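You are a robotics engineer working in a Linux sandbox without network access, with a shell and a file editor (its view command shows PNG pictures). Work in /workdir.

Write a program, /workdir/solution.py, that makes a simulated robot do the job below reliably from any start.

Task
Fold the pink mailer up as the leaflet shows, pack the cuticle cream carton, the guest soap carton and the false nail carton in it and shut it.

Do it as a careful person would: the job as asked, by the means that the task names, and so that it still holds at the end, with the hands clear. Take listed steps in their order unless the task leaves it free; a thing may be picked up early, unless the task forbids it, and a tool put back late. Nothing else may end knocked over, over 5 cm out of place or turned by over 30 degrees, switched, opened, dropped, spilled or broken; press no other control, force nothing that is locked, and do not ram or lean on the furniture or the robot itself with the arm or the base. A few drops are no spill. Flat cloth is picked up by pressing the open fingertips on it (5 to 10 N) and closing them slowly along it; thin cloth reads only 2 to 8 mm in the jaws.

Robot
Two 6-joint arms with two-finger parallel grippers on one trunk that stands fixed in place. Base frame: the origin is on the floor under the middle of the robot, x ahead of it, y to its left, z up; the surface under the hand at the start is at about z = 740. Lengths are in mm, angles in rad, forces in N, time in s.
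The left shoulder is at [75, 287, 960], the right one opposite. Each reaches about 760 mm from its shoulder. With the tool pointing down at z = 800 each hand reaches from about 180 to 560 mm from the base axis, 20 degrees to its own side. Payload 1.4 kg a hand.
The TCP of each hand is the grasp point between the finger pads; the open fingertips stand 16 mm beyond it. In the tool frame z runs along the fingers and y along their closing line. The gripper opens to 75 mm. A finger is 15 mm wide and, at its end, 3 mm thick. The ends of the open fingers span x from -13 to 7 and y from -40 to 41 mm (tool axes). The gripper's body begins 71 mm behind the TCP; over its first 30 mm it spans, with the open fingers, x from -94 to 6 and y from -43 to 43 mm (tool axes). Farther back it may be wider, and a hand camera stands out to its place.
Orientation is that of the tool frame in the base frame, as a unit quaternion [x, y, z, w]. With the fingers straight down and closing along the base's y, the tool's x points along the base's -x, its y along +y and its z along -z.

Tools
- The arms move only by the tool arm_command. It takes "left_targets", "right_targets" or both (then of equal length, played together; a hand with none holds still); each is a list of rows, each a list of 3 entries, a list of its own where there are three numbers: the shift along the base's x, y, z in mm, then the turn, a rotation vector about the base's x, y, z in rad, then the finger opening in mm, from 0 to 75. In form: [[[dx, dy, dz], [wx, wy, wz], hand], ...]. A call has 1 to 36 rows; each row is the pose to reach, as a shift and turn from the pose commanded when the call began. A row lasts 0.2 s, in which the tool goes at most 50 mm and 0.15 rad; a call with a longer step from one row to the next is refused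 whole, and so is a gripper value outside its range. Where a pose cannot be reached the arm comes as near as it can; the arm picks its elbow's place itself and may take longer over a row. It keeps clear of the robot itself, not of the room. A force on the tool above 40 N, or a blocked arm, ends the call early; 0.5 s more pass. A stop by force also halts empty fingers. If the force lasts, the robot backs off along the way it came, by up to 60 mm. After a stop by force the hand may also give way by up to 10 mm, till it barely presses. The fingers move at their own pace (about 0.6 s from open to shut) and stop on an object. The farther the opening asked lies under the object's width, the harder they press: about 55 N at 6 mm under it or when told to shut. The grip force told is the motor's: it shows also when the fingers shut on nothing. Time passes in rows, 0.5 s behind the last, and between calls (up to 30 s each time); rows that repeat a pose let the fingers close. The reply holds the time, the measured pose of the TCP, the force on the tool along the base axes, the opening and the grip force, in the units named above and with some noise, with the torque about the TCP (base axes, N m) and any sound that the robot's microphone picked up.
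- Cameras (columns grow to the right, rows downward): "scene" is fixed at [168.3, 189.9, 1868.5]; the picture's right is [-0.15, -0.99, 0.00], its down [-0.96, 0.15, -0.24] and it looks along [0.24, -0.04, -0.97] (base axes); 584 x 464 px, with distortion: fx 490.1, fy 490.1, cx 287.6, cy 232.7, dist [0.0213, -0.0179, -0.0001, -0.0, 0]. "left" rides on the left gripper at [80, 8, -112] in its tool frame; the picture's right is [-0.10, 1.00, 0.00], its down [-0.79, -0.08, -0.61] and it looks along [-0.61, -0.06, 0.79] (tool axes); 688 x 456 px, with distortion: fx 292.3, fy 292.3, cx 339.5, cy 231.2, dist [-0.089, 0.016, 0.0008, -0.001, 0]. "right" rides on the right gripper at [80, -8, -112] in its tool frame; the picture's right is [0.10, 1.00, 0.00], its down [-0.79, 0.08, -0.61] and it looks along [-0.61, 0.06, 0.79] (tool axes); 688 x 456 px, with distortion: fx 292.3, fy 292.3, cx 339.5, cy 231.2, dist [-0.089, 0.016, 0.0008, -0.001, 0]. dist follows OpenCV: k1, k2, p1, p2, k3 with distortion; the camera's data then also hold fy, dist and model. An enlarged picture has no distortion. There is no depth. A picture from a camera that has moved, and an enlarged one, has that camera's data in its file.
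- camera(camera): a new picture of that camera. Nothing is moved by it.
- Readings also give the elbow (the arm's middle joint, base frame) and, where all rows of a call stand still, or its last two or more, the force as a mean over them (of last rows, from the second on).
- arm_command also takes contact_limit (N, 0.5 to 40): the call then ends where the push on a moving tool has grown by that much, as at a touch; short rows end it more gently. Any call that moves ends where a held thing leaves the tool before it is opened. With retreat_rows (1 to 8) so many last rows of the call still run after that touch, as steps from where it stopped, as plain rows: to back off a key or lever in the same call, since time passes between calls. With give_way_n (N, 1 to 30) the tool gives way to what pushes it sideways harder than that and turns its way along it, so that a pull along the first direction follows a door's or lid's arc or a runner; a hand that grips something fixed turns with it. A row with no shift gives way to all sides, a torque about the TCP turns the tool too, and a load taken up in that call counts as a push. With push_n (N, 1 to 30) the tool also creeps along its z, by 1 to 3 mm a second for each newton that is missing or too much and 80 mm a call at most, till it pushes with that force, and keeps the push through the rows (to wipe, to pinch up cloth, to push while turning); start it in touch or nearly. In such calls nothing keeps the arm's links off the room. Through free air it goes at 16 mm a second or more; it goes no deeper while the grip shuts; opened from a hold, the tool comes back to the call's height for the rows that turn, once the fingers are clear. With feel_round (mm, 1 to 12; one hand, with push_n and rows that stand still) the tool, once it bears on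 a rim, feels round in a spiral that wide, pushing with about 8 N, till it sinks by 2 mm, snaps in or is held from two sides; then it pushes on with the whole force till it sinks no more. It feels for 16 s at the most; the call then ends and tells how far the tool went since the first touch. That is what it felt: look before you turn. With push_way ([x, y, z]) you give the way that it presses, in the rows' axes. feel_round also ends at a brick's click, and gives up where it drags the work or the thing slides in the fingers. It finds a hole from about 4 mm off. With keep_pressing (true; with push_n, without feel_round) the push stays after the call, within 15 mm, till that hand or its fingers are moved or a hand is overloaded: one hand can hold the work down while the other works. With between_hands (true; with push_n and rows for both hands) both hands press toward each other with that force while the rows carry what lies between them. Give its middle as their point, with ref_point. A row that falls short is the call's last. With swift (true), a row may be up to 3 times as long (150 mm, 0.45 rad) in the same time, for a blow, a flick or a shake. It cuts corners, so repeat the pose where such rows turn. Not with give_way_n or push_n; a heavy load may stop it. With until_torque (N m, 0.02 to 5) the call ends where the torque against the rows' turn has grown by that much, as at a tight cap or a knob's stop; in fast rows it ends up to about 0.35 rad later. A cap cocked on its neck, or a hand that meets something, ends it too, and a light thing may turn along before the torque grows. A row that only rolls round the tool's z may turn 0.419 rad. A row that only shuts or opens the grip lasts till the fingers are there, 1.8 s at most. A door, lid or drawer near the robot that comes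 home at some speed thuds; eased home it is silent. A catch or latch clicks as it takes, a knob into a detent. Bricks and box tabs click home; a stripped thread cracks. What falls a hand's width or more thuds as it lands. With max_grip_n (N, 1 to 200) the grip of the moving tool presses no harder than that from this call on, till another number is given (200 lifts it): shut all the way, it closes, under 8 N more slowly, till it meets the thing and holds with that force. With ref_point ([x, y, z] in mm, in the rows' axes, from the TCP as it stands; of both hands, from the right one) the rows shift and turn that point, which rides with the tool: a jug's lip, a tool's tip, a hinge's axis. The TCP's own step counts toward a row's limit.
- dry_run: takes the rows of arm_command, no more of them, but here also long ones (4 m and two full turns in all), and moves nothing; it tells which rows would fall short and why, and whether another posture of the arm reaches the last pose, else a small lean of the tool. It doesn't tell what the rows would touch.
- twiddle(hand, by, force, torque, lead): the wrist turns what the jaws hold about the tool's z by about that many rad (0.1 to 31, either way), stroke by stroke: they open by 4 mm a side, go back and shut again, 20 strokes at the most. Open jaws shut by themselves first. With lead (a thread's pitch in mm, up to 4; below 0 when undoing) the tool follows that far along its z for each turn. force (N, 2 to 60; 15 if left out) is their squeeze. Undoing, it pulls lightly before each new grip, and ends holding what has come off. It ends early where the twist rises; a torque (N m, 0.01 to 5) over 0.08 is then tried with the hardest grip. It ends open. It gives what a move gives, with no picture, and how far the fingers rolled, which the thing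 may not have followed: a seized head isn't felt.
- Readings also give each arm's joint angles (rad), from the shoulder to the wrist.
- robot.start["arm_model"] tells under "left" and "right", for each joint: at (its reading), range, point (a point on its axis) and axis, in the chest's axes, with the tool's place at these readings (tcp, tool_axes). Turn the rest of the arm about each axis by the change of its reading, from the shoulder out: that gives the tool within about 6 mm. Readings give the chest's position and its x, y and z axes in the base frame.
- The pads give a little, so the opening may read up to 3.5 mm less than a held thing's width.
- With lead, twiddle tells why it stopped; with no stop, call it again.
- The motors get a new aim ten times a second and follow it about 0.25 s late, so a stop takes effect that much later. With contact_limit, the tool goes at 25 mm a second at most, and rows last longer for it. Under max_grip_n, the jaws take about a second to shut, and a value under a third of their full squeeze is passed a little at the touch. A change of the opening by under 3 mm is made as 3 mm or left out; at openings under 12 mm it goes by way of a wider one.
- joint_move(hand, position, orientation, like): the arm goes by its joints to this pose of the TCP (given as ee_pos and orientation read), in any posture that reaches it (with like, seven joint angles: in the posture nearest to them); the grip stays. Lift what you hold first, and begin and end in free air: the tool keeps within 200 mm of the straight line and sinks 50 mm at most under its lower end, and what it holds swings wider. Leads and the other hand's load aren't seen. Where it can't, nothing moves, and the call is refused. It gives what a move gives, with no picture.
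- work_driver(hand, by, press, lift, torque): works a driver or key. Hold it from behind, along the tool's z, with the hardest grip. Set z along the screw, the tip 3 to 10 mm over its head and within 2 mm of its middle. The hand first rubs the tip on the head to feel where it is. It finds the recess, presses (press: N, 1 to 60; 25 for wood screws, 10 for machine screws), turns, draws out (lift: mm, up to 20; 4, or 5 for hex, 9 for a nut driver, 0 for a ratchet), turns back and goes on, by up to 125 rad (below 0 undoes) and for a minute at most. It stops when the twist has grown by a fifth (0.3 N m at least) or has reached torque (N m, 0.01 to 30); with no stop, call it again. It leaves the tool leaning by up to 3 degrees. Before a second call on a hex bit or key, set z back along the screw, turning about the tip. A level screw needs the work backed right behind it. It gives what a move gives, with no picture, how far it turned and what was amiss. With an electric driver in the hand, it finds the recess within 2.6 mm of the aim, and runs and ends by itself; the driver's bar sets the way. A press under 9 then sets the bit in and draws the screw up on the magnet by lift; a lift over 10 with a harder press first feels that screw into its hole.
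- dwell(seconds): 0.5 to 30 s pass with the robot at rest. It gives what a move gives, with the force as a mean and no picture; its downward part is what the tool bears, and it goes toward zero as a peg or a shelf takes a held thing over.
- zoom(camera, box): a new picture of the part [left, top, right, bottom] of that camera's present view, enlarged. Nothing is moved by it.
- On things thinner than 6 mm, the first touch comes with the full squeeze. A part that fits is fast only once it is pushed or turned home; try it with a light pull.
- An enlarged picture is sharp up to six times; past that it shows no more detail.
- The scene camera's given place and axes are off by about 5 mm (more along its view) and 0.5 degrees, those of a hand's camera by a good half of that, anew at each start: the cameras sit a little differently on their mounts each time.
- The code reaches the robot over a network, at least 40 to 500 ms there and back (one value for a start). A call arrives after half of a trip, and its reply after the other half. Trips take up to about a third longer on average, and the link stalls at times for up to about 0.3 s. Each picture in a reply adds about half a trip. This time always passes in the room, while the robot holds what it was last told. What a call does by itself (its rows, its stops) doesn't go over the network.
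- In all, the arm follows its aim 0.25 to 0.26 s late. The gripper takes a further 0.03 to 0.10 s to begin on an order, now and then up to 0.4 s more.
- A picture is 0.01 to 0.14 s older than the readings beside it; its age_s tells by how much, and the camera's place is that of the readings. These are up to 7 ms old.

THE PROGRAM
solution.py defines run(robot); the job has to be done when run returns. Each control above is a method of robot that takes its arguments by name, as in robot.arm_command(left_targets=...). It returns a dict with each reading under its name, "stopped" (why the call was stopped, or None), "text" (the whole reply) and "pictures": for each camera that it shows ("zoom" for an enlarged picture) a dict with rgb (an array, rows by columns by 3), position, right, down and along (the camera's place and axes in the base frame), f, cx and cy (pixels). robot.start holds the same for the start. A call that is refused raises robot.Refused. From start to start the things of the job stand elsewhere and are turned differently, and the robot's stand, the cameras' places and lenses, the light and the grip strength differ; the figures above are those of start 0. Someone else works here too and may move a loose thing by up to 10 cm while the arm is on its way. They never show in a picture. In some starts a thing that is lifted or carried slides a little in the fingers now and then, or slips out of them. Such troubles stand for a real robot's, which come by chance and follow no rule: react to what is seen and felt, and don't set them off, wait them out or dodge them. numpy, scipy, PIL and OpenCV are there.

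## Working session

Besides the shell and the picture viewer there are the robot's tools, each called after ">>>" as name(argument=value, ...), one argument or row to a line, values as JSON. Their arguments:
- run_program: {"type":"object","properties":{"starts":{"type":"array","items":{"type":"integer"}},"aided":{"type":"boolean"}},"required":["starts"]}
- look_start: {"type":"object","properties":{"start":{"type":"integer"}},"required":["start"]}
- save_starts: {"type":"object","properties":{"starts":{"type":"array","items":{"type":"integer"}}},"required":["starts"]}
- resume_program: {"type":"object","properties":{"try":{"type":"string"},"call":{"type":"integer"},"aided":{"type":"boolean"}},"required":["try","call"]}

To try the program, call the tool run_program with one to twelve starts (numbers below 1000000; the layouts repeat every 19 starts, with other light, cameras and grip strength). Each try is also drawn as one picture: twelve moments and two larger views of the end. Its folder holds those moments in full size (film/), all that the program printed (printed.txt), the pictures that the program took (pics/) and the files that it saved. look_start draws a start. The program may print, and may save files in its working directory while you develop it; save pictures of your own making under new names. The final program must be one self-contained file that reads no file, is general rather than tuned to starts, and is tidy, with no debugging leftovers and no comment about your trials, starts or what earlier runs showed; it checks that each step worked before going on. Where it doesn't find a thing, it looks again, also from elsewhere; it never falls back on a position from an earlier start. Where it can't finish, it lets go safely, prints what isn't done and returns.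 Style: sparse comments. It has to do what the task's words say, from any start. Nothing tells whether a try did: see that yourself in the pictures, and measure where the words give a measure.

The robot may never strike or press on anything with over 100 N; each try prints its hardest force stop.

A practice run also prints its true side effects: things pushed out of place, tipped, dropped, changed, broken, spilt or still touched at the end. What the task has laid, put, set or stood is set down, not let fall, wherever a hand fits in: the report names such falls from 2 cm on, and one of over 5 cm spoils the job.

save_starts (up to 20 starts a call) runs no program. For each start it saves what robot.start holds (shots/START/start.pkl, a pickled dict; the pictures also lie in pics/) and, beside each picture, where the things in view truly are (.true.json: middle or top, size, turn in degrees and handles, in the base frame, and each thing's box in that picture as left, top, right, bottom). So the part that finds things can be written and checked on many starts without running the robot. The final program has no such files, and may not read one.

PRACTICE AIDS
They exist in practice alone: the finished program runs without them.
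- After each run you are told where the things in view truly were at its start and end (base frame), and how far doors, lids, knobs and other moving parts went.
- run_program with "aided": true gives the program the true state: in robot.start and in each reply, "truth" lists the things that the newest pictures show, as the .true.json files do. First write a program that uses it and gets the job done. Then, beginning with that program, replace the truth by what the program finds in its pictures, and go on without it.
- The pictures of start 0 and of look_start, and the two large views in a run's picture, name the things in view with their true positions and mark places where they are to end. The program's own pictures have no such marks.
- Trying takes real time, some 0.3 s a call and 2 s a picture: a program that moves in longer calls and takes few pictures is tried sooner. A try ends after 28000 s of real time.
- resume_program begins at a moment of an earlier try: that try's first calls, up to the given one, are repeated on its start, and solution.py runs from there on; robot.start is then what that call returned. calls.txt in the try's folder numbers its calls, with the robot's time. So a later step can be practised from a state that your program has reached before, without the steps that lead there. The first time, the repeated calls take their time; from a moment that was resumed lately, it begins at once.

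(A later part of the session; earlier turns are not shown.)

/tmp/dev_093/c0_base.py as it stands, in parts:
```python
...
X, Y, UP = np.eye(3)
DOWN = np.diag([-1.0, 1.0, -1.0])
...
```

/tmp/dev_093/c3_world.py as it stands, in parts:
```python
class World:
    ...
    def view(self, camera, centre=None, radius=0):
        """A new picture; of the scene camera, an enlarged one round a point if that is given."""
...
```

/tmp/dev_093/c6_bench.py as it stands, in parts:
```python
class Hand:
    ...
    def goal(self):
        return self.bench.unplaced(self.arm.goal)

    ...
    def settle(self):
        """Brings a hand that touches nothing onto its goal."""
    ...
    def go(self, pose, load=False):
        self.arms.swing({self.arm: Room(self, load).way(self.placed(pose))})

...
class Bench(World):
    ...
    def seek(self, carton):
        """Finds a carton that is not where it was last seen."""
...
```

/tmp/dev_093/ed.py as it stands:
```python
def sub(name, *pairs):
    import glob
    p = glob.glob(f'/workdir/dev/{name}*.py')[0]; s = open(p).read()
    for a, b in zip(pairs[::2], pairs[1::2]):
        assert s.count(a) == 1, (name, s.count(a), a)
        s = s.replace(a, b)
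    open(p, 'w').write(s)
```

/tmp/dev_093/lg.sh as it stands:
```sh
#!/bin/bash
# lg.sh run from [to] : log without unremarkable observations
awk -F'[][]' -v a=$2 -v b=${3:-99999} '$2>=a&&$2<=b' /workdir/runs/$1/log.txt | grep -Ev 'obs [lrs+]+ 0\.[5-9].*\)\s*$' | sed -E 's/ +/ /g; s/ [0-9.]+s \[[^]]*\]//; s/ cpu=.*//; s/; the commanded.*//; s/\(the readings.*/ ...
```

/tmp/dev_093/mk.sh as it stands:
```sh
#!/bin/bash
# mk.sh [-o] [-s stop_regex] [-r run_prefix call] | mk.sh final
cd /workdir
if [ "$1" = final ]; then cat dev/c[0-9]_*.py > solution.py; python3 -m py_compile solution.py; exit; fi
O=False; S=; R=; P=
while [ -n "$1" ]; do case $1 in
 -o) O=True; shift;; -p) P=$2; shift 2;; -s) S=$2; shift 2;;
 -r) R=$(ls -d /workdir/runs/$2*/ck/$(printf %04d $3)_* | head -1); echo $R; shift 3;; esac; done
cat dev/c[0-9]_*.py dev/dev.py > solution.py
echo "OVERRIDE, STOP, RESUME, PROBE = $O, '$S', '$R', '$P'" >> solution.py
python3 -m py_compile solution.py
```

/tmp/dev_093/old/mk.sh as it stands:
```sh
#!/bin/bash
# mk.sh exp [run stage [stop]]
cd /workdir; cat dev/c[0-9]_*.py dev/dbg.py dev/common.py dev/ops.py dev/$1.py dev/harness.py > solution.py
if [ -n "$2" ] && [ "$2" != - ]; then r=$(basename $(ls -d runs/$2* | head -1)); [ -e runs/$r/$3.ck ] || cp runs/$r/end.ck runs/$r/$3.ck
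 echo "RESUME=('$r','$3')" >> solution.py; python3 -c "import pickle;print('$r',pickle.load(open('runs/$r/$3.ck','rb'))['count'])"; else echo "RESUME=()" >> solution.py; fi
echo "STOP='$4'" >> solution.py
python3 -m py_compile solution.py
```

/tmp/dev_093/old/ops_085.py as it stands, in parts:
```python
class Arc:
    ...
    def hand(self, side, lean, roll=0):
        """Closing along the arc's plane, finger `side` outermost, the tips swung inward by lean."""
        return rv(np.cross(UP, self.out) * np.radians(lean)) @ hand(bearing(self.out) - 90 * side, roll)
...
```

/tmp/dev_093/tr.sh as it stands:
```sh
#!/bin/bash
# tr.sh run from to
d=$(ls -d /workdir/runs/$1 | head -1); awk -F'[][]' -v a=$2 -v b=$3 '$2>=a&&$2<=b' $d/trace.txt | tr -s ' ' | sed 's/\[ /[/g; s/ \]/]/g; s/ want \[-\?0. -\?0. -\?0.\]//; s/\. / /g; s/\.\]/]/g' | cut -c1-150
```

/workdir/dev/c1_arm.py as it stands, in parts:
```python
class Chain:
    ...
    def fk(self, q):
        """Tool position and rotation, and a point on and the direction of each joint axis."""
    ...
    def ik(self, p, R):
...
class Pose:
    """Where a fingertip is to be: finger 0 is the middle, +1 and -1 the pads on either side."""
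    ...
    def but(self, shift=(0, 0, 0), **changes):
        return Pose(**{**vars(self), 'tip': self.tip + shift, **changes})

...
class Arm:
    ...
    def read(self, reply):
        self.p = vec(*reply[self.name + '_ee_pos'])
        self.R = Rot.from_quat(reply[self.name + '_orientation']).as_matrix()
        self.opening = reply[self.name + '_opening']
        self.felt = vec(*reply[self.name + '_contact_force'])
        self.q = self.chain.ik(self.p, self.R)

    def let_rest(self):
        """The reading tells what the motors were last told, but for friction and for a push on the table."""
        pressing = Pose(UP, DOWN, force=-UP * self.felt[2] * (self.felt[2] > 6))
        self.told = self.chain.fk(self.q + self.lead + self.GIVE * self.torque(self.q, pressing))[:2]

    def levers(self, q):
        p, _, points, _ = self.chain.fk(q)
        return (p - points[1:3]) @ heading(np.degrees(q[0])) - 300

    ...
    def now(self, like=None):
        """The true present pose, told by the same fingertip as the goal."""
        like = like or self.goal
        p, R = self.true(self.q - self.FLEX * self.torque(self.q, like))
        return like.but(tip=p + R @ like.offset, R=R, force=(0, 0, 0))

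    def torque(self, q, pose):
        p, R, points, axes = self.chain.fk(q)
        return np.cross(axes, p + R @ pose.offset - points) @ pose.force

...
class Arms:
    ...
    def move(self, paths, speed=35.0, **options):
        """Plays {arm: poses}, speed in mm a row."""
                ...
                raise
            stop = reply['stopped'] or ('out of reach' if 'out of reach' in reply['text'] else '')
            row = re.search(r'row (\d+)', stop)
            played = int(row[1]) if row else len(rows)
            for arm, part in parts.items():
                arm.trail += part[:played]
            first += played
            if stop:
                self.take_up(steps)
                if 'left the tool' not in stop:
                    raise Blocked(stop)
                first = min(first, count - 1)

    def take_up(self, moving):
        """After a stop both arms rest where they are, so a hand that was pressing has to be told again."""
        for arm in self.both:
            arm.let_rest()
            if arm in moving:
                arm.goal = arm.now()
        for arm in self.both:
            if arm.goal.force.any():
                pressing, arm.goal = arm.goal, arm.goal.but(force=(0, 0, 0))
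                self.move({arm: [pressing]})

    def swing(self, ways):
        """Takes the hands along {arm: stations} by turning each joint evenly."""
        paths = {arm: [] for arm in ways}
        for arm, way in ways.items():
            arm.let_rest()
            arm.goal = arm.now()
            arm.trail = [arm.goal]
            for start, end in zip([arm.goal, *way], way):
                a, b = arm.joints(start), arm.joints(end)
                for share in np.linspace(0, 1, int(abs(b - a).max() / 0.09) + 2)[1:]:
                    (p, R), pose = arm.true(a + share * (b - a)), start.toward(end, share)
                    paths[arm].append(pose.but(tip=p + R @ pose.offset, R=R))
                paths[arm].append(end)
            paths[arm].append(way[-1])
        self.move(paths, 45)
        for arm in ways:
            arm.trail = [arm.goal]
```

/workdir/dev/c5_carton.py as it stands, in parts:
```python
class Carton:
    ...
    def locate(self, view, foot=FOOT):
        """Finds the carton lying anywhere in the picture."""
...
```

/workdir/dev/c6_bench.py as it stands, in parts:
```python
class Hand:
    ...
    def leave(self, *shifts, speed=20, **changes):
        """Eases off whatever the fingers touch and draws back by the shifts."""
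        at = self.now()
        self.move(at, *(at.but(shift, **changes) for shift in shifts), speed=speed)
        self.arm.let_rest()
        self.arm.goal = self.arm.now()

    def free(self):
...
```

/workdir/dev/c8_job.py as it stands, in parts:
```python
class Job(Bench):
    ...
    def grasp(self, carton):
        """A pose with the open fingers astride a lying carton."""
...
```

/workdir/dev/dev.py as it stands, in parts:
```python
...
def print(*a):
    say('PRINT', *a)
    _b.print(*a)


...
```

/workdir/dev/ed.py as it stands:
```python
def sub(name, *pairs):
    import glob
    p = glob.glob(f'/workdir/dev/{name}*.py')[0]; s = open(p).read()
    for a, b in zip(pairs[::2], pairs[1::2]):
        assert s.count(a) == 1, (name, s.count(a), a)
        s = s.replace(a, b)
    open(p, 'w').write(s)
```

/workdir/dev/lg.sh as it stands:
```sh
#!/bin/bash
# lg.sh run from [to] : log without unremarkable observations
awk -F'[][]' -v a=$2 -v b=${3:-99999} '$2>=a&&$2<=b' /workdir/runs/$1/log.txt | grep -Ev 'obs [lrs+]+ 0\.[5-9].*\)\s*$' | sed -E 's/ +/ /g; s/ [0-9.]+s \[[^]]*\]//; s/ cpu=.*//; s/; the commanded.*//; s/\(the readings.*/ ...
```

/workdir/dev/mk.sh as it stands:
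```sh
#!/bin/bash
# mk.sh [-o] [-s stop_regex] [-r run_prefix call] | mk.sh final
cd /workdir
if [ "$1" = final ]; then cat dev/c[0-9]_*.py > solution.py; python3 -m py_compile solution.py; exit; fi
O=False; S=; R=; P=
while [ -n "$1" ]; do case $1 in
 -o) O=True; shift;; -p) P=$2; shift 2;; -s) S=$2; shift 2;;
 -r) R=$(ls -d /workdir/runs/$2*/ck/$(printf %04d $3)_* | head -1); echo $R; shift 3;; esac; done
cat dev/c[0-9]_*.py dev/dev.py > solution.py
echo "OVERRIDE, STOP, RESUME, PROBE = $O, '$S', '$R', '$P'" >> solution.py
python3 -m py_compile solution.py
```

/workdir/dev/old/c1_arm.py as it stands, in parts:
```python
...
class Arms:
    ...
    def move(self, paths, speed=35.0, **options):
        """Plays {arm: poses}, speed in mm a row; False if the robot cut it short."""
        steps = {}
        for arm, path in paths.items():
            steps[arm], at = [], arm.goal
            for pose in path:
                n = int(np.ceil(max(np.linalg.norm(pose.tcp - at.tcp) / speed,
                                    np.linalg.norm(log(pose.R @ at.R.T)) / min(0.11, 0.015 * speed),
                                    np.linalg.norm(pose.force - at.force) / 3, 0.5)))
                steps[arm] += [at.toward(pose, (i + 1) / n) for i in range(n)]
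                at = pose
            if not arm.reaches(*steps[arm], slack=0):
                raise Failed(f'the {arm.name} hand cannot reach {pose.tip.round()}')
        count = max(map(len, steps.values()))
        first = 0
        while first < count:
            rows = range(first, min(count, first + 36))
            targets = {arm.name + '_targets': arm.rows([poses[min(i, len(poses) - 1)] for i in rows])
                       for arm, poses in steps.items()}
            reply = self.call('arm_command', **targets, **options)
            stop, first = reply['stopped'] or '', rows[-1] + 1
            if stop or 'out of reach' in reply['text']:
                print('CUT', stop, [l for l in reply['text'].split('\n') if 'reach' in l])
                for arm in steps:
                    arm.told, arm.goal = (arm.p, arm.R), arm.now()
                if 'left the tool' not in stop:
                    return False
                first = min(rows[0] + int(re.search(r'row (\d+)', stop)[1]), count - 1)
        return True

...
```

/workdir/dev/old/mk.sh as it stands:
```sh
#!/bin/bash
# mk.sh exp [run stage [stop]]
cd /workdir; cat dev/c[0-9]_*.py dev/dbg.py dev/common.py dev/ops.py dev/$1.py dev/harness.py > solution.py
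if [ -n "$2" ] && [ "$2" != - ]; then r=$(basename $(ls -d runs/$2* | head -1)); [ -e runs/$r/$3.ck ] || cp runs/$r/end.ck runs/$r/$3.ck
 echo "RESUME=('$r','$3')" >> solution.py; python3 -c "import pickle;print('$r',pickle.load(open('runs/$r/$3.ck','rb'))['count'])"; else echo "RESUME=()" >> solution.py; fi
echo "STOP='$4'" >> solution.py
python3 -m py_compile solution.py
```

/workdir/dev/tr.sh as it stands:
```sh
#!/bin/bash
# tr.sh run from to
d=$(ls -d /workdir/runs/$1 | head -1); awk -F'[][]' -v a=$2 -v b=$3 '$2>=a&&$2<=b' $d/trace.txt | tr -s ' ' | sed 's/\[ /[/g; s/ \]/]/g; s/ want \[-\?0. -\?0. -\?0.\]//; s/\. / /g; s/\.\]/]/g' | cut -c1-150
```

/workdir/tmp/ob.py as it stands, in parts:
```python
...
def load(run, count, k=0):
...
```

View /workdir/tmp/a.png

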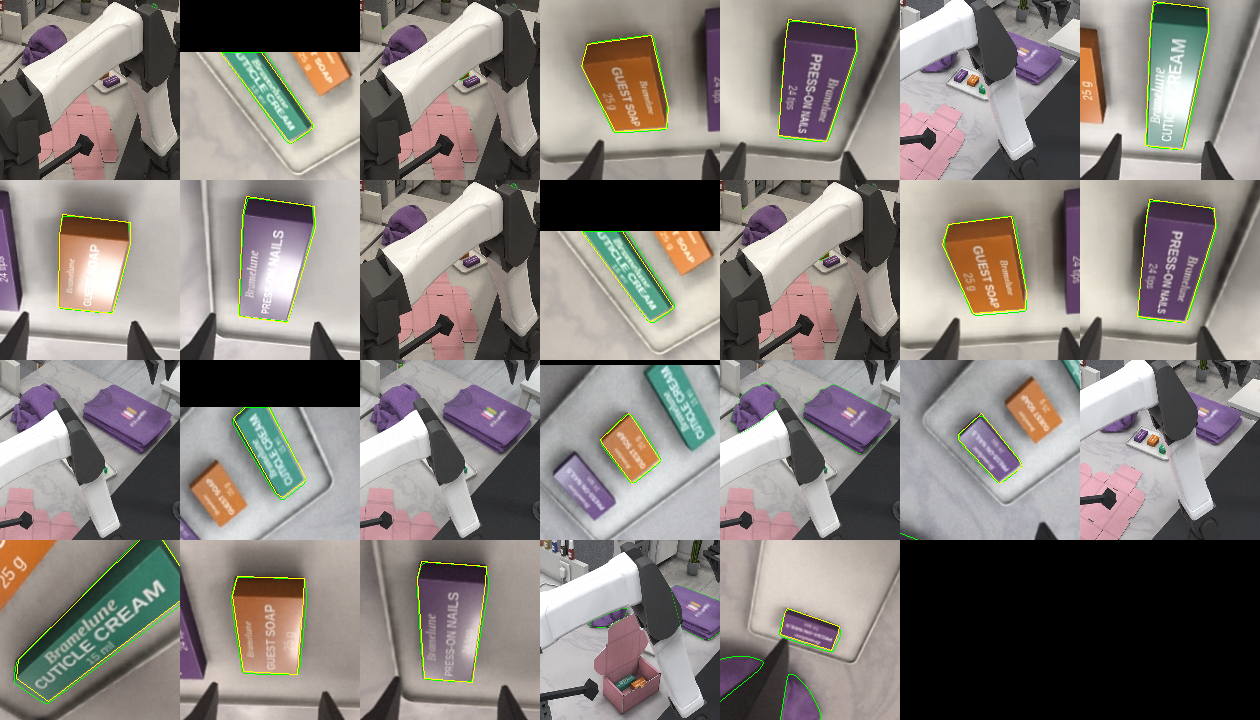

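```bash
cd /workdir/dev; cat > /tmp/e.py <<'E'
from ed import sub
sub('c8', """        for _ in range(4):
            hand.go(self.grasp(carton).but(UP * 45))
            hand.settle()
            before = carton.p
            if not carton.locate(self.view('right')):
                self.seek(carton)
""", """        for again in range(4):
            hand.go(self.grasp(carton).but(UP * 45))
            hand.settle()
            before = carton.p
            if not carton.locate(self.view('right')) and again < 2:
                self.seek(carton)
""")
sub('c1', """        pressing = Pose(UP, DOWN, force=-UP * self.felt[2] * (self.felt[2] > 6))
        self.told = self.chain.fk(self.q + self.lead + self.GIVE * self.torque(self.q, pressing))[:2]
""", """        pressing = Pose(UP, DOWN, force=self.push)
        self.told = self.chain.fk(self.q + self.lead + self.GIVE * self.torque(self.q, pressing))[:2]
""", """        self.q = self.chain.ik(self.p, self.R)

""", """        self.push = -UP * self.felt[2] * (self.felt[2] > 6)
        self.q = self.chain.ik(self.p, self.R)

""", """arm.goal, arm.goal.but(force=(0, 0, 0))
""", """arm.goal, arm.goal.but(force=arm.push)
""")
E
PYTHONPATH=. python3 /tmp/e.py; cd ..; bash dev/mk.sh -p 'shut|track' -r 093_start16 820
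```

```text
/workdir/runs/093_start16/ck/0820_shut.pkl
```

>>> resume_program(
  try="093_start16",
  call=820,
  aided=true,
)

```text
start 16: the program ran to its end; ended at 1353 s after 105 calls; force stops 0; side effects: none; picture: runs/094_start16/film.png
truly, at the start (base frame, mm): pink mailer middle [344.0, 99.0, 741.0], turned -61.0 degrees; cuticle cream carton middle [436.0, -283.0, 753.0], turned 60.0 degrees; pink mailer top [348.0, 101.0, 743.0], turned -61.0 degrees; guest soap carton middle [384.0, -253.0, 752.0], turned 60.0 degrees; false nail carton middle [330.0, -221.0, 752.0], turned 60.0 degrees; pink mailer front wall middle [272.0, 59.0, 741.0], turned to 0.0 degrees (shut 90.0, open 0.0); pink mailer right front ear middle [325.0, -35.0, 741.0], turned to -0.0 degrees (shut 90.0, open 0.0); pink mailer left front ear middle [221.0, 154.0, 741.0], turned to -0.0 degrees (shut 90.0, open 0.0); pink mailer right outer wall middle [402.0, -7.0, 741.0], turned to -0.0 degrees (shut 90.0, open 0.0); gift tray middle [384.0, -253.0, 746.0], turned 60.0 degrees; pink mailer left outer wall middle [287.0, 204.0, 741.0], turned to -0.0 degrees (shut 90.0, open 0.0); pink mailer back wall middle [417.0, 139.0, 741.0], turned to -0.0 degrees (shut 90.0, open 0.0); pink mailer right wall top middle [419.0, -37.0, 741.0], turned to -0.0 degrees (shut 90.0, open 0.0); pink mailer left wall top middle [270.0, 234.0, 741.0], turned to -0.0 degrees (shut 90.0, open 0.0); pink mailer right back ear middle [468.0, 44.0, 741.0], turned to 0.0 degrees (shut 90.0, open 0.0); pink mailer left back ear middle [364.0, 232.0, 741.0], turned to 0.0 degrees (shut 90.0, open 0.0)
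truly, at the end (base frame, mm): pink mailer middle [354.0, 151.0, 741.0], turned -98.0 degrees; cuticle cream carton middle [387.0, 158.0, 752.0], turned 88.0 degrees; pink mailer top [358.0, 151.0, 743.0], turned -98.0 degrees; guest soap carton middle [344.0, 115.0, 751.0], turned 81.0 degrees; false nail carton middle [352.0, 181.0, 751.0], turned 81.0 degrees; folded purple t-shirt middle [406.0, -562.0, 769.0], turned -89.0 degrees; folded purple t-shirt middle [412.0, -558.0, 749.0], turned -91.0 degrees; gift tray middle [384.0, -253.0, 746.0], turned 60.0 degrees; pink mailer left wall top middle [367.0, 235.0, 804.0], turned to 93.4 degrees (shut 90.0, open 0.0); pink mailer left outer wall middle [367.0, 239.0, 773.0], turned to 89.6 degrees (shut 90.0, open 0.0); pink mailer left inner wall middle [366.0, 232.0, 773.0], turned to 85.9 degrees (shut 90.0, open 0.0); pink mailer left lid wing middle [367.0, 226.0, 779.0], turned to 93.8 degrees (shut 90.0, open 0.0)
truly, parts that move: pink mailer front wall turns from 90 (shut) to 0 (open) degrees: 0 at the start, 0 to 159 on the way, 89.3 at the end; pink mailer right front ear turns from 90 (shut) to 0 (open) degrees: -0 at the start, -57 to 163.6 on the way, 89.4 at the end; pink mailer left front ear turns from 90 (shut) to 0 (open) degrees: -0 at the start, -57 to 167.7 on the way, 90.4 at the end; pink mailer right outer wall turns from 90 (shut) to 0 (open) degrees: -0 at the start, -0.1 to 90.4 on the way, 89.6 at the end; pink mailer left outer wall turns from 90 (shut) to 0 (open) degrees: -0 at the start, -0.1 to 90.4 on the way, 89.6 at the end; pink mailer back wall turns from 90 (shut) to 0 (open) degrees: -0 at the start, -0.1 to 155.7 on the way, 91.1 at the end; pink mailer right wall top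 turns from 90 (shut) to 0 (open) degrees: -0 at the start, -0.3 to 99.5 on the way, 94.7 at the end; pink mailer left wall top turns from 90 (shut) to 0 (open) degrees: -0 at the start, -3.1 to 99.3 on the way, 93.4 at the end
```

```bash
cd /workdir; W=220 bash dev/lg.sh 094_start16 820; bash dev/tr.sh 094_start16 835 930
```

```text
[820] == shut t=0
[823] obs l+s 0.79 d(-7,-4,-0.7) front=89~0/91 back=90~0/89 lid=-4~0 flap=55~0 fearL=90~0/90 bearL=90~0 wingL=94~0/94 outerL=90~0/90 topL=94~0/94 innerL=86~0/86 fearR=90~0/90 bearR=90~0 wingR=88~0 outerR=90~0/90 topR=94~
[847] probe shut [ 35. -11. 192.] [-1. -1. 1.] 31.2 to95 wi88 fr91 ba89 li-3 fl54
[850] probe track [ 31. -11. 183.] [-0. 0. -2.] 31.2 to95 wi88 fr91 ba90 li-0 fl55
[853] probe track [ 26. -12. 179.] [5. 4. 2.] 31.2 to95 wi88 fr91 ba90 li3 fl56
[856] probe track [ 25. -11. 178.] [-1. -2. 2.] 34.3 to95 wi88 fr91 ba90 li3 fl59
[859] probe track [ 23. -11. 171.] [ 2. -0. 4.] 34.3 to95 wi88 fr91 ba90 li3 fl71
[862] probe track [ 23. -11. 165.] [2. 1. 5.] 34.3 to95 wi88 fr91 ba90 li3 fl87
[865] probe track [ 22. -11. 158.] [3. 2. 6.] 34.3 to95 be90 wi88 fr91 ba90 li4 fl105
[868] probe track [ 2. -12. 148.] [3. 2. 5.] 29.1 to95 in85 wi88 fr91 ba91 li14 fl106
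[871] probe track [ -5. -11. 141.] [3. 4. 6.] 29.9 to95 in85 wi88 fr91 ba91 li17 fl114
[874] probe track [-16. -11. 129.] [1. 1. 6.] 29.9 to95 in85 wi88 fr91 ba91 li28 fl115
[877] probe track [-27. -11. 115.] [-0. 0. 3.] 30.7 to95 in85 wi88 fr91 ba91 li38 fl115
[880] probe track [-35. -13. 100.] [-1. 2. 4.] 31.2 to95 in85 wi88 fr91 li50 fl114
[883] probe track [-36. -12. 91.] [-1. -1. 6.] 32.5 to95 in85 wi88 fr91 li56 fl117
[886] probe track [-39. -12. 84.] [-0. 1. 2.] 33.0 to95 in85 wi88 fr91 li59 fl116
[889] probe track [-40. -12. 79.] [-3. 1. 4.] 33.8 to95 in85 wi88 fr91 li63 fl115
[892] probe shut [-12. -9. 97.] [ 0. 0. -1.] 40.0 to95 in85 fe90 wi88 fr90 li61 fl107
[895] probe shut [-9. -8. 97.] [ 0. -4. 4.] 52.3 to95 in85 fe89 wi88 fr90 li60 fl107
[898] probe shut [-6. -7. 93.] [ 0. -3. 4.] 52.3 to95 in85 fe89 wi88 fr89 li62 fl106
[901] probe shut [-9. -8. 87.] [2. 0. 4.] 52.3 to95 in85 fe89 wi89 fr89 li69 fl104
[904] probe shut [-12. -8. 78.] [1. 0. 4.] 52.3 ou90 to95 in85 wi89 fr89 li78 fl100
[907] probe shut [-16. -15. 65.] [1. 1. 6.] 52.0 ou90 to95 in85 wi89 fr89 li91 fl88
[910] probe shut [-16. -15. 64.] [2. 0. 7.] 52.0 ou90 to95 in85 wi89 fr89 li91 fl88
[916] obs r+s 0.83 d(-8,-1,-0.6) lid=90~4/91 flap=85~8/88!
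[922] obs r+s 0.83 d(-8,-1,-0.6) flap=84~5/88!
[925] END t=1353
[835] land<hold l tip [-3.9 87.5 64.1] err [-0.6 3.6 -2.7] want [0 0 -22] F [3.2 2.2 17.7] g 0.0 
[836] free<approach r tip [-44.9 -3.6 19.7] err [6.7 7.5 4.7] F [-1.3 -1.7 -0.3] g 34.3 
[837] leave<free r tip [-77.7 9.6 78.1] err [7.2 13.2 6.4] F [1.5 5.2 -0.8] g 34.3 
[838] go<approach r tip [36.8 -31.1 218] err [-0.2 -1.5 3.1] F [0.3 -1.1 0.3] g 31.2 
[841] approach<shut r tip [36.5 -31 214.8] err [-0.4 -1.4 -0.2] F [1.6 0.9 1.2] g 31.2 
[842] settle<approach r tip [37.6 -30.2 211.6] err [0.6 -0.6 -3.3] F [3.8 5 2.1] g 31.2 
[843] settle<approach r tip [37.3 -28.8 212.9] err [0.3 0.8 -2.1] F [-0.6 -1.4 -2.8] g 31.2 
[844] settle<approach r tip [37.1 -30.5 213.6] err [0.1 -1 -1.3] F [4.8 4.9 2] g 31.2 
[845] shut<advance r tip [35.4 -10.8 192] err [-1.5 -0.8 6] F [-0.9 -0.8 1.1] g 31.2 
[848] track<shut r tip [30.7 -10.9 183.4] err [-1.8 -0.9 0.9] want [-0.2 0 -0.4] F [-0.3 0.4 -1.6] g 31.2 
[851] track<shut r tip [26.3 -12.4 179.3] err [-2.1 -2.4 1.5] want [-0.3 0 -0.9] F [4.1 4.8 2.5] g 31.2 
[854] track<shut r tip [25.1 -10.8 177.6] err [-1.5 -2.4 4.8] want [-0.2 0 -1.5] F [-0.6 -2.1 1.9] g 34.3 
[857] track<shut r tip [22.7 -10.6 171.2] err [-1.6 -2.3 3.7] want [0.1 0 -2] F [1.7 -0 3.6] g 34.3 
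[860] track<shut r tip [22.6 -10.9 165.1] err [-0.7 -3 3.9] want [0.5 -0 -2.4] F [1.8 1.3 4.8] g 34.3 
[863] track<shut r tip [22.3 -11 158.2] err [-1.2 -3.1 3.2] want [1.1 -0 -2.8] F [2.8 2.7 5.9] g 34.3 
[866] track<shut r tip [1.9 -12.4 148.2] err [-6.1 -2.4 1.9] want [-1 -0 -2.9] F [2.2 2.8 4.8] g 29.1 
[869] track<shut r tip [-4.5 -10.7 140.6] err [-3.6 -2.3 3.4] want [-0.5 0 -3] F [2.3 4.8 6.2] g 29.9 
[872] track<shut r tip [-16.3 -11.1 128.9] err [-3.6 -3.3 2.9] want [0.1 -0 -3] F [1 1.2 5.9] g 29.9 
[875] track<shut r tip [-26.7 -11.3 115.4] err [-1.1 -1.3 2.3] want [0.7 0 -2.9] F [-0.4 0 2.8] g 30.7 
[878] track<shut r tip [-34.6 -12.6 100.1] err [-2.5 -3.5 1] want [1.2 -0 -2.8] F [-1.6 1.9 4.5] g 31.2 
[881] track<shut r tip [-36.2 -11.7 90.6] err [-1.7 -4.4 2.1] want [1.5 0 -2.6] F [-1 -1.3 5.7] g 32.5 
[884] track<shut r tip [-38.7 -11.8 84] err [0 -1.8 3.2] want [1.7 0 -2.5] F [-0.6 0.8 2.5] g 33.0 
[887] track<shut r tip [-39.7 -11.6 78.6] err [1 -2.8 4] want [1.9 -0 -2.5] F [-2.7 0.6 4] g 33.8 
[890] shut<advance r tip [-12 -9.4 96.8] err [0 0.6 3.2] want [-1.2 0 -2.8] F [0.2 0.4 -1.1] g 40.0 
[893] shut<advance r tip [-8.8 -8.4 96.6] err [5.5 1.6 8.6] want [-0.9 0 -2.9] F [0.6 -4 3.8] g 52.3 
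[896] shut<advance r tip [-6.2 -7.3 92.9] err [9.6 2.7 9.5] want [-0.7 -0 -2.9] F [0.6 -3 3.7] g 52.3 
[899] shut<advance r tip [-8.8 -7.9 87.1] err [8.6 2.1 7.4] want [-0.4 -0 -3] F [2.1 0.3 4] g 52.3 
[902] shut<advance r tip [-12.4 -8.5 77.8] err [5.8 1.5 5.4] want [-0.1 -0 -4] F [0.8 0.2 4.2] g 52.3 
[905] shut<advance r tip [-16.4 -14.6 64.5] err [2 -4.6 -0.9] want [0.2 0 -10] F [0.5 0.8 6.1] g 52.0 
[908] shut<advance r tip [-16.3 -14.7 64.4] err [2.1 -4.7 -1] want [0.2 -0 -10] F [1.8 0.3 7.4] g 52.0 
[911] leave<shut r tip [-14.3 -114.3 128.8] err [2 0.4 4.4] F [1.8 3.6 -0.7] g 52.0 
[912] leave<free l tip [-0.6 87.1 108.2] err [3.5 -0.6 -0.8] F [0.1 -0.5 -1.9] g 0.0 
[913] go<park l tip [-186.8 428.9 191.6] err [-2.7 -0.2 1.6] F [-1.3 -4.1 -0.9] g 74.9 
[914] go<survey r tip [-45.4 -98.5 120.7] err [-0.4 1.5 0.7] F [-1.6 -4.9 0.1] g 0.0 
[917] go<survey r tip [10 -161.9 99.4] err [0 -1.9 -0.6] F [1.7 2.9 -0.3] g 0.0 
[920] go<survey r tip [-71.9 -37.3 152] err [-1.9 2.7 2] F [0.4 -4.2 -0.7] g 0.0 
[923] back_out<clear l tip [-185 428.2 191.7] err [-2.6 0.3 1.7] F [-1.3 -2.5 -0.1] g 74.9 
[924] back_out<clear r tip [-71.9 -39.5 149.4] err [-1.5 0.4 -0.6] F [-1.9 -2.9 -1] g 0.0 
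[925] go<park r tip [27.4 -569.6 190.3] err [-2.3 1.9 0.3] F [2.9 -0.7 0.2] g 74.9 
```

View /workdir/runs/094_start16/film.png

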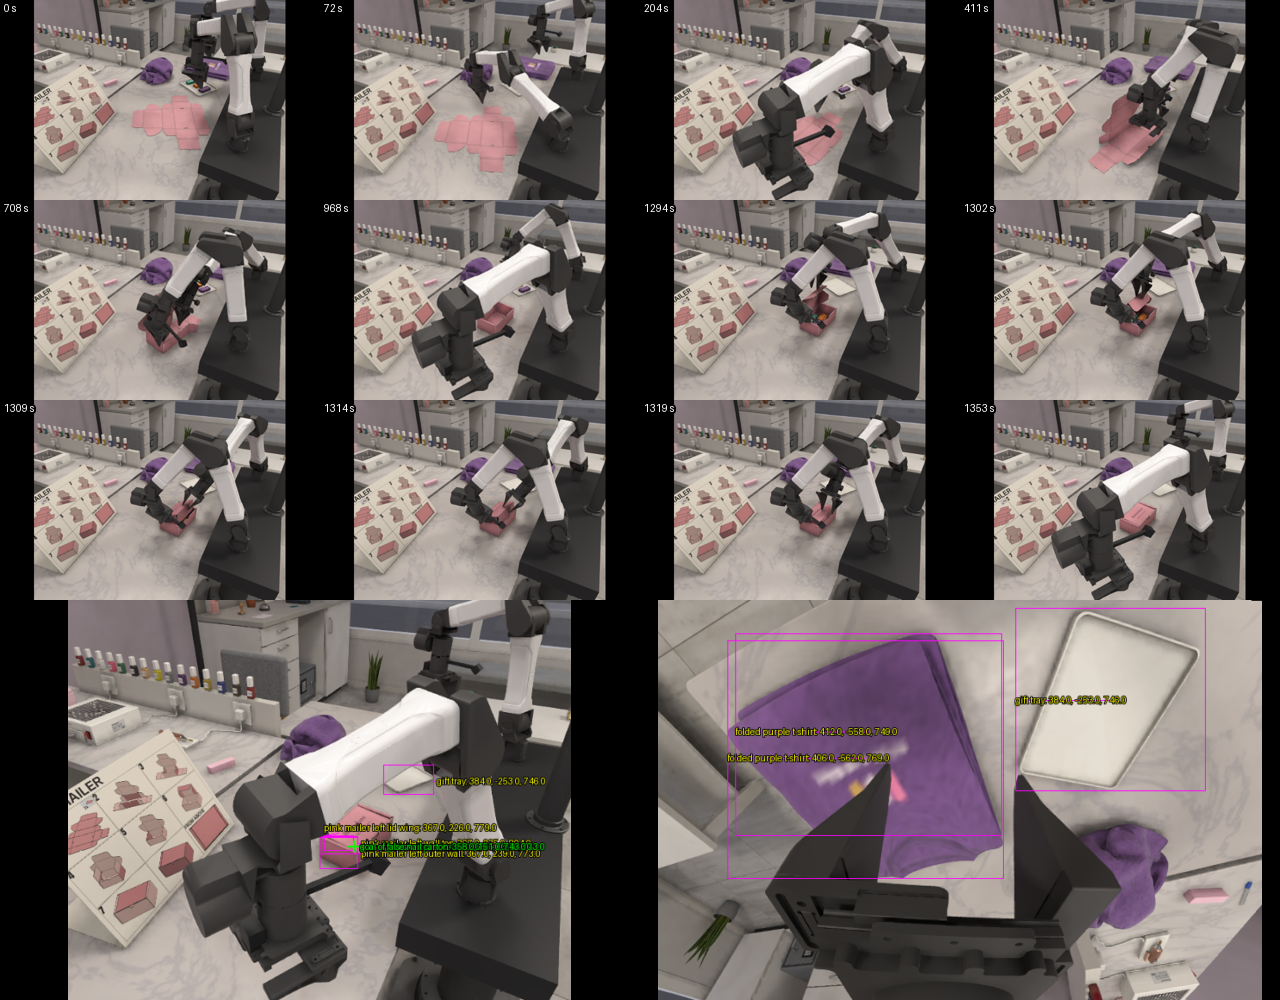

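```bash
cd /workdir; cat > tmp/t.py <<'E'
import pickle,glob,numpy as np
np.set_printoptions(precision=1,suppress=True)
for run,cs in (('093_start16',(799,820,823,841)),('093_start17',range(255,345))):
  for c in cs:
    for f in glob.glob(f'/workdir/runs/{run}/obs/{c:04d}_*')[:1]:
        a=pickle.load(open(f,'rb'))['arms']['right']
        print(run,c,a['felt'],a['p'],a['told'][0],a['goal']['force'])
E
python3 tmp/t.py; W=200 bash dev/lg.sh 093_start17 200 345; bash dev/tr.sh 093_start17 272 325
```

```text
093_start16 799 [-2.9 -3.9 25.6] [295.6 147.6 779.9] [291.3 120.  758.2] [  2.   -0.3 -20. ]
093_start16 820 [-2.2 -2.4 25.8] [296.6 147.4 779.8] [282.  111.4 751.1] [0. 0. 0.]
093_start16 823 [-2.2 -1.8 25.4] [296.6 147.4 779.8] [282.  111.4 751.1] [0. 0. 0.]
093_start16 841 [-3.1 -1.7 25.6] [296.9 147.6 779.7] [282.9 109.8 753.4] [0. 0. 0.]
093_start17 265 [ 1.  -0.2  0. ] [ 289.2 -411.9  951.5] [ 291.2 -416.9  948.7] [0. 0. 0.]
093_start17 269 [-5.9 -5.3  1.1] [429.3 191.4 809. ] [425.5 196.3 808.9] [0. 0. 0.]
093_start17 286 [-2.  -2.  25.4] [424.8 189.3 746.4] [400.5 142.  703.2] [  0.   0. -24.]
093_start17 304 [ 0.1  1.5 -2.2] [324.  203.4 805.5] [327.  204.8 807.6] [0. 0. 0.]
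093_start17 308 [ 2.4  2.9 -1.1] [299.7  90.7 811. ] [304.1  92.5 810.6] [0. 0. 0.]
093_start17 325 [-2.1  0.4 19.5] [300.1  84.8 754.2] [280.   43.2 728.9] [  0.   0. -24.]
093_start17 344 [-2.1  1.  19.6] [299.9  84.8 754.2] [284.2  49.4 732. ] [0. 0. 0.]
[243] == peel_front t=345
[265] obs l+s 0.75 d(-3,-6,-0.4) front=9~0/11
[265] == tip_floor t=382
[304] obs l+s 0.70 d(-3,-6,-0.2) front=15~0/15 back=31~1/32
[304] == swing_back t=449
[344] obs l+s 0.72 d(-3,-6,0.4) back=42~1 bearL=-4~1/-1
[344] == swing_back t=521
[345] PRINT Trying again: the robot refused: row 1 steps farther than a row can; nothing moved.
[272] settle<approach r tip [97.8 -55.5 51.4] err [0.8 -0.5 -0.4] F [4.1 6.2 -0.9] g 0.0 
[273] land<hold r tip [97.2 -55.4 18] err [0.2 -0.4 3.1] F [-0.4 -0.7 2.3] g 0.0 
[274] settle<land r tip [96.8 -56.5 14.9] err [-0.2 -1.5 0.1] F [-3.1 -7 2.2] g 0.0 
[275] settle<land r tip [97.5 -54.5 14.9] err [0.5 0.5 0.1] F [-3.2 -7.1 1.2] g 0.0 
[276] land<hold r tip [97.9 -55.5 7.5] err [0.9 -0.5 0.7] F [-0.3 -3.6 2.1] g 0.0 
[277] land<hold r tip [97.8 -54.7 6.5] err [0.8 0.3 1.2] F [-0.5 -0 1.4] g 0.0 
[278] land<hold r tip [97.6 -54.3 4.7] err [0.6 0.7 0.8] F [-3.9 -7.7 2.6] g 0.0 
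[279] land<hold r tip [97.5 -53.6 4.5] err [0.5 1.4 2.2] F [-3.6 -7.6 5.6] g 0.0 
[280] land<hold r tip [98.5 -53.3 4.1] err [1.5 1.7 3.2] F [-1 -1.9 3.8] g 0.0 
[281] land<hold r tip [98.9 -52.8 3.7] err [1.9 2.2 4.4] F [0.2 -1.8 5.7] g 0.0 
[282] land<hold r tip [98.2 -52 3.7] err [1.2 3 5.9] F [-0.7 -1 7.3] g 0.0 
[283] land<hold r tip [98.9 -53.8 0.6] err [-0.1 -3.4 -6.5] want [0 0 -24] F [0.5 -1.6 26.7] g 0.0 
[284] go<approach l tip [-115.3 -45.3 50.3] err [0.1 -0.3 -0.4] F [2.4 0.7 -0.5] g 74.9 
[287] approach<sweep l tip [-114.5 -45.1 51.4] err [0.9 -0.1 0.6] F [-0.2 -1.2 -2.7] g 74.9 
[288] settle<approach l tip [-114.7 -44.8 51.1] err [0.7 0.2 0.3] F [1.6 -0.2 -0.4] g 74.9 
[289] sweep<tip_floor l tip [-119.5 -46 -1.6] err [-4.2 -1 -2.3] F [-0.2 -1.4 1.5] g 74.9 
[290] settle<sweep l tip [-114.4 -45.2 -0.8] err [1 -0.2 -1.6] F [0.5 0.6 -1.9] g 74.9 
[291] settle<sweep l tip [-112.8 -44.9 0.3] err [2.6 0.1 -0.4] F [-0.5 -0.3 -2.3] g 74.9 
[292] settle<sweep l tip [-113.4 -45 1.7] err [2 -0 0.9] F [0.6 0.9 -1.8] g 74.9 
[293] sweep<tip_floor l tip [-111.1 -44.6 2.8] err [-1.7 0.4 2.1] want [2.4 0 0.5] F [-4.9 1.5 1.9] g 74.9 
[294] sweep<tip_floor l tip [50.1 -44.6 154.3] err [5.2 0.4 3] want [2.3 -0 0.1] F [-4 0.1 -0.7] g 12.8 
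[295] sweep<tip_floor l tip [-102.1 -46 49.7] err [-4 -1 0.9] F [-0.3 1.3 1.5] g 70.7 
[296] leave<sweep l tip [-103.3 -43.6 77.1] err [4.7 2.4 0.4] F [0.4 -0.1 -1.6] g 70.7 
[297] tip_floor<advance l tip [-106.6 16.9 127.4] err [-3.3 0.6 0.3] F [-1.5 -0.8 -0.3] g 70.7 
[298] go<park l tip [-187.2 285.4 189.6] err [-2.4 -4.5 -0.4] F [-1.5 -4.4 -2.2] g 73.6 
[299] leave<tip_floor r tip [102.3 -50.6 71] err [3.1 4.5 0.6] F [0.5 -0.5 -1.6] g 0.0 
[300] tip_floor<advance r tip [-5.7 -65.8 8.3] err [-2.7 -5.8 -0.8] F [1.1 -0.8 1.4] g 0.0 
[301] leave<tip_floor r tip [-4.3 -67.2 46.3] err [1.4 -1.4 -2] F [0.6 0.6 -2.5] g 0.0 
[302] go<survey l tip [-55 91.4 126.3] err [-0 1.4 1.3] F [0.9 0.2 -0.2] g 0.0 
[305] go<park l tip [-182.4 287.6 190.5] err [1.2 0.4 0.5] F [-1 -5.4 -1.9] g 74.9 
[306] go<approach r tip [-3.5 -189.1 52.7] err [-3.5 -2.1 1.4] F [1.7 3.4 -1.1] g 74.9 
[309] approach<hold r tip [-2.5 -187.8 53.5] err [-2.5 -0.8 2.2] F [-0.8 -2.7 1.3] g 74.9 
[310] settle<approach r tip [-1.2 -187 52.6] err [-1.2 0 1.3] F [-1.5 -4.2 1.4] g 74.9 
[311] settle<approach r tip [-0.6 -186.5 51.4] err [-0.6 0.5 0.1] F [-0.4 -3.8 1.5] g 74.9 
[312] land<hold r tip [-1 -187.6 11.7] err [-1 -0.6 -2.5] F [0.4 -0.1 2.6] g 74.9 
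[313] settle<land r tip [-0.3 -186.8 12.5] err [-0.3 0.2 -1.8] F [-0.9 -2 0] g 74.9 
[314] settle<land r tip [1.2 -186.7 12.9] err [1.2 0.3 -1.3] F [-1.6 -2.1 -0.5] g 74.9 
[315] settle<land r tip [1.3 -186.6 13.3] err [1.3 0.4 -0.9] F [-0.5 -0.1 -1.8] g 74.9 
[316] land<hold r tip [0.7 -187.4 9.4] err [0.7 -0.4 3.1] F [1 0.2 2.6] g 74.9 
[317] land<hold r tip [1.1 -187.6 7.9] err [1.1 -0.6 3.2] F [-0.3 -0.3 1.3] g 74.9 
[318] land<hold r tip [0.8 -187.7 7.2] err [0.8 -0.7 4] F [-0.2 0.8 2.3] g 74.9 
[319] land<hold r tip [0.7 -188.4 5.5] err [0.7 -1.4 3.8] F [-0.8 -0.3 3] g 74.9 
[320] land<hold r tip [0.6 -188.6 4.1] err [0.6 -1.6 3.8] F [-0.6 -2 1.4] g 74.9 
[321] land<hold r tip [0.1 -188.1 2.9] err [0.1 -1.1 4.2] F [0 -1.4 6.9] g 74.9 
[322] land<hold r tip [0.4 -191.4 1.5] err [-0.2 -4.7 -3.2] want [0 0 -24] F [-2.7 -0.5 21.1] g 74.9 
[323] go<approach l tip [192.2 98.1 106.7] err [0.2 -1.9 -1.7] F [3.5 0.6 0.6] g 74.9 
```

```bash
cd /workdir; bash dev/tr.sh 093_start17 326 345; head -30 runs/093_start17/log.txt | cut -c1-150; python3 - <<'E'
import pickle
for r in ('093_start17','093_start16','093_start5','093_start11'):
    s=pickle.load(open(f'/workdir/runs/{r}/start.pkl','rb')); print(r,s['chest position'],s['left_ee_pos'],s['arm_model']['left']['point'][0])
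E
```

```text
[326] approach<sweep l tip [191.8 99.6 106.5] err [-0.3 -0.4 -1.9] F [3.8 1.1 1.3] g 74.9 
[327] settle<approach l tip [191.4 100.4 107.7] err [-0.7 0.4 -0.7] F [-2.8 -2.3 -2] g 74.9 
[328] settle<approach l tip [193.1 100.2 110.3] err [1.1 0.2 1.9] F [-5.5 -3.3 -1.3] g 74.9 
[329] settle<approach l tip [192.9 99.7 110.2] err [0.9 -0.3 1.8] F [0.4 1 1.2] g 74.9 
[330] sweep<swing_back l tip [189.6 100 58.5] err [-2.4 -0 0.1] F [1.4 -0.2 1.5] g 74.9 
[331] settle<sweep l tip [191.1 99.2 58.5] err [-0.9 -0.8 0.1] F [-5.1 -1.8 0.7] g 74.9 
[332] settle<sweep l tip [191.2 99.5 58.5] err [-0.8 -0.5 0.1] F [-1.9 -1.5 -0.1] g 74.9 
[333] sweep<swing_back l tip [177.8 100.5 56] err [-1.2 0.5 -2.4] want [-1.3 0 -0.1] F [5.8 1.6 -0.5] g 74.9 
[334] sweep<swing_back l tip [-50.5 99.7 81.3] err [-1.2 -0.3 -0.6] want [-1.2 0 -1.5] F [4 0.5 1.2] g 29.8 
[335] sweep<swing_back l tip [115.9 99.3 115.7] err [1.2 -0.7 -0.1] F [-4.2 -1.3 -1.1] g 46.7 
[336] leave<sweep l tip [126.2 100.3 150.1] err [4.3 1.1 -0.6] F [-3.5 -2.6 -1.6] g 46.7 
[337] go<survey l tip [76.8 100.1 226.5] err [131.8 10.1 101.5] F [2.5 1.2 0] g 30.7 
[338] back_out<survey l tip [66.4 99.8 227.8] err [-3.6 0.6 0.6] F [-5.7 -2.4 -2] g 0.0 
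[339] back_out<survey l tip [172.2 98.7 60.6] err [-6.8 -1.3 2.2] F [-2.8 -1.2 0.8] g 74.9 
[340] back_out<survey l tip [190.5 100.7 107.4] err [-2.2 1.6 -1] F [3.6 2 0] g 74.9 
[341] go<survey l tip [-14.3 189.7 111.4] err [-4.3 -0.3 1.4] F [3.2 2.5 -0.1] g 0.3 
[342] go<survey l tip [-14.1 189.8 111.4] err [-4.1 -0.2 1.4] F [3.8 2.2 0.2] g 0.3 
[345] go<park l tip [-176.6 288.5 190.6] err [1.9 -0.8 0.6] F [-2.6 -3.9 -1.2] g 74.9 
[1] == measure t=4 cpu=1
[3]   obs s 0.69  0.2s [ 338.  380. -140.] d(1,-10,-0.6)
[4]    locate green scene False 
[6]    locate green right True d[ -3.4 -10.   -0.5] -1 tilt 0
[8]    locate orange scene False 
[10]    locate orange right True d[-0.9 -4.5  0. ] -3 tilt 0
[12]    locate purple scene False 
[14]    locate purple right True d[-1.6 -4.5 -0.5] -1 tilt 0
[18]   obs l 0.71  0.0s [ 337.  380. -140.] d(0,-10,-0.6)
[21]   obs l 0.76  0.0s [ 337.  380. -140.] d(0,-10,-0.6)
[24]   obs l 0.76  0.0s [ 337.  380. -140.] d(0,-10,-0.6)
[27]   obs l 0.64  0.0s [ 337.  380. -140.] d(0,-10,-0.7)
[29]   obs s 0.67  0.0s [ 337.  380. -140.] d(-0,-10,-0.6)
[29]    drag [104. -36.]
[32]   obs l+s 0.75  0.1s [ 336.  379. -140.] d(-1,-11,-0.7)
[48]   obs l+s 0.74  0.3s [ 422.  353. -145.] d(-1,-7,-0.3)
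[48]    swivel 40.0 [403. 312.]
[51]   obs l+s 0.79  0.1s [ 422.  353. -145.] d(-1,-7,-0.2)
[62]   obs l+s 0.79  0.4s [ 433.  428. -108.] d(-1,-7,-0.2)
[62]    drag [-14. -69.]
[65]   obs l+s 0.75  0.1s [ 433.  428. -108.] d(-1,-7,-0.1)
[83]   obs l+s 0.79  0.3s [ 418.  371. -111.] d(-2,-6,0.5)
[83]    swivel 40.0 [403. 312.]
[86]   obs l+s 0.77  0.1s [ 419.  371. -111.] d(-1,-6,0.5)
[102]   obs l+s 0.80  0.5s [390. 435. -78.] d(-2,-6,0.3)
[102]    drag [  3. -74.]
[105]   obs l+s 0.80  0.0s [390. 435. -78.] d(-2,-6,0.3)
[122]   obs l+s 0.77  0.3s [390. 370. -78.] d(-3,-6,-0.0)
[122]    swivel 40.0 [403. 312.]
[125]   obs l+s 0.80  0.1s [390. 370. -78.] d(-3,-6,-0.1)
093_start17 [0.0, -0.0, 960.0] [240.9, 316.3, 953.3] [60.0, 300.0, -40.9]
093_start16 [0.0, 0.2, 960.1] [271.1, 43.9, 952.7] [60.0, 300.0, -40.9]
093_start5 [-0.3, -0.0, 960.1] [317.7, 237.6, 952.6] [60.0, 300.0, -40.9]
093_start11 [0.0, 0.0, 960.1] [271.4, 26.2, 988.1] [60.0, 300.0, -40.9]
```

```bash
cd /workdir/dev; cat > /tmp/e.py <<'E'
from ed import sub
import re
s=open('/workdir/dev/c1_arm.py').read()
a=s.index('    def take_up'); b=s.index('    def swing')
s=s[:a]+'''    def take_up(self, arm):
        """After a stop both arms rest where they are, so a hand that was pressing has to be told again."""
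        arm.let_rest()
        if arm.goal.force.any():
            pressing, arm.goal = arm.goal, arm.goal.but(force=arm.push)
            self.move({arm: [pressing]})

'''+s[b:]
open('/workdir/dev/c1_arm.py','w').write(s)
sub('c1', """                self.take_up(steps)
""", """                for arm in steps:
                    arm.relax()
                for arm in self.both:
                    if reply['stopped'] and arm not in steps:
                        self.take_up(arm)
""", """            arm.let_rest()
            arm.goal = arm.now()
            arm.trail = [arm.goal]
""", """            arm.relax()
            arm.trail = [arm.goal]
""", """    def levers(self, q):
""", """    def relax(self):
        self.let_rest()
        self.goal = self.now()

    def levers(self, q):
""")
sub('c6', """        self.arm.let_rest()
        self.arm.goal = self.arm.now()
""", """        self.arm.relax()
""")
E
PYTHONPATH=. python3 /tmp/e.py; cd ..; bash dev/mk.sh
```

```text
(no output)
```

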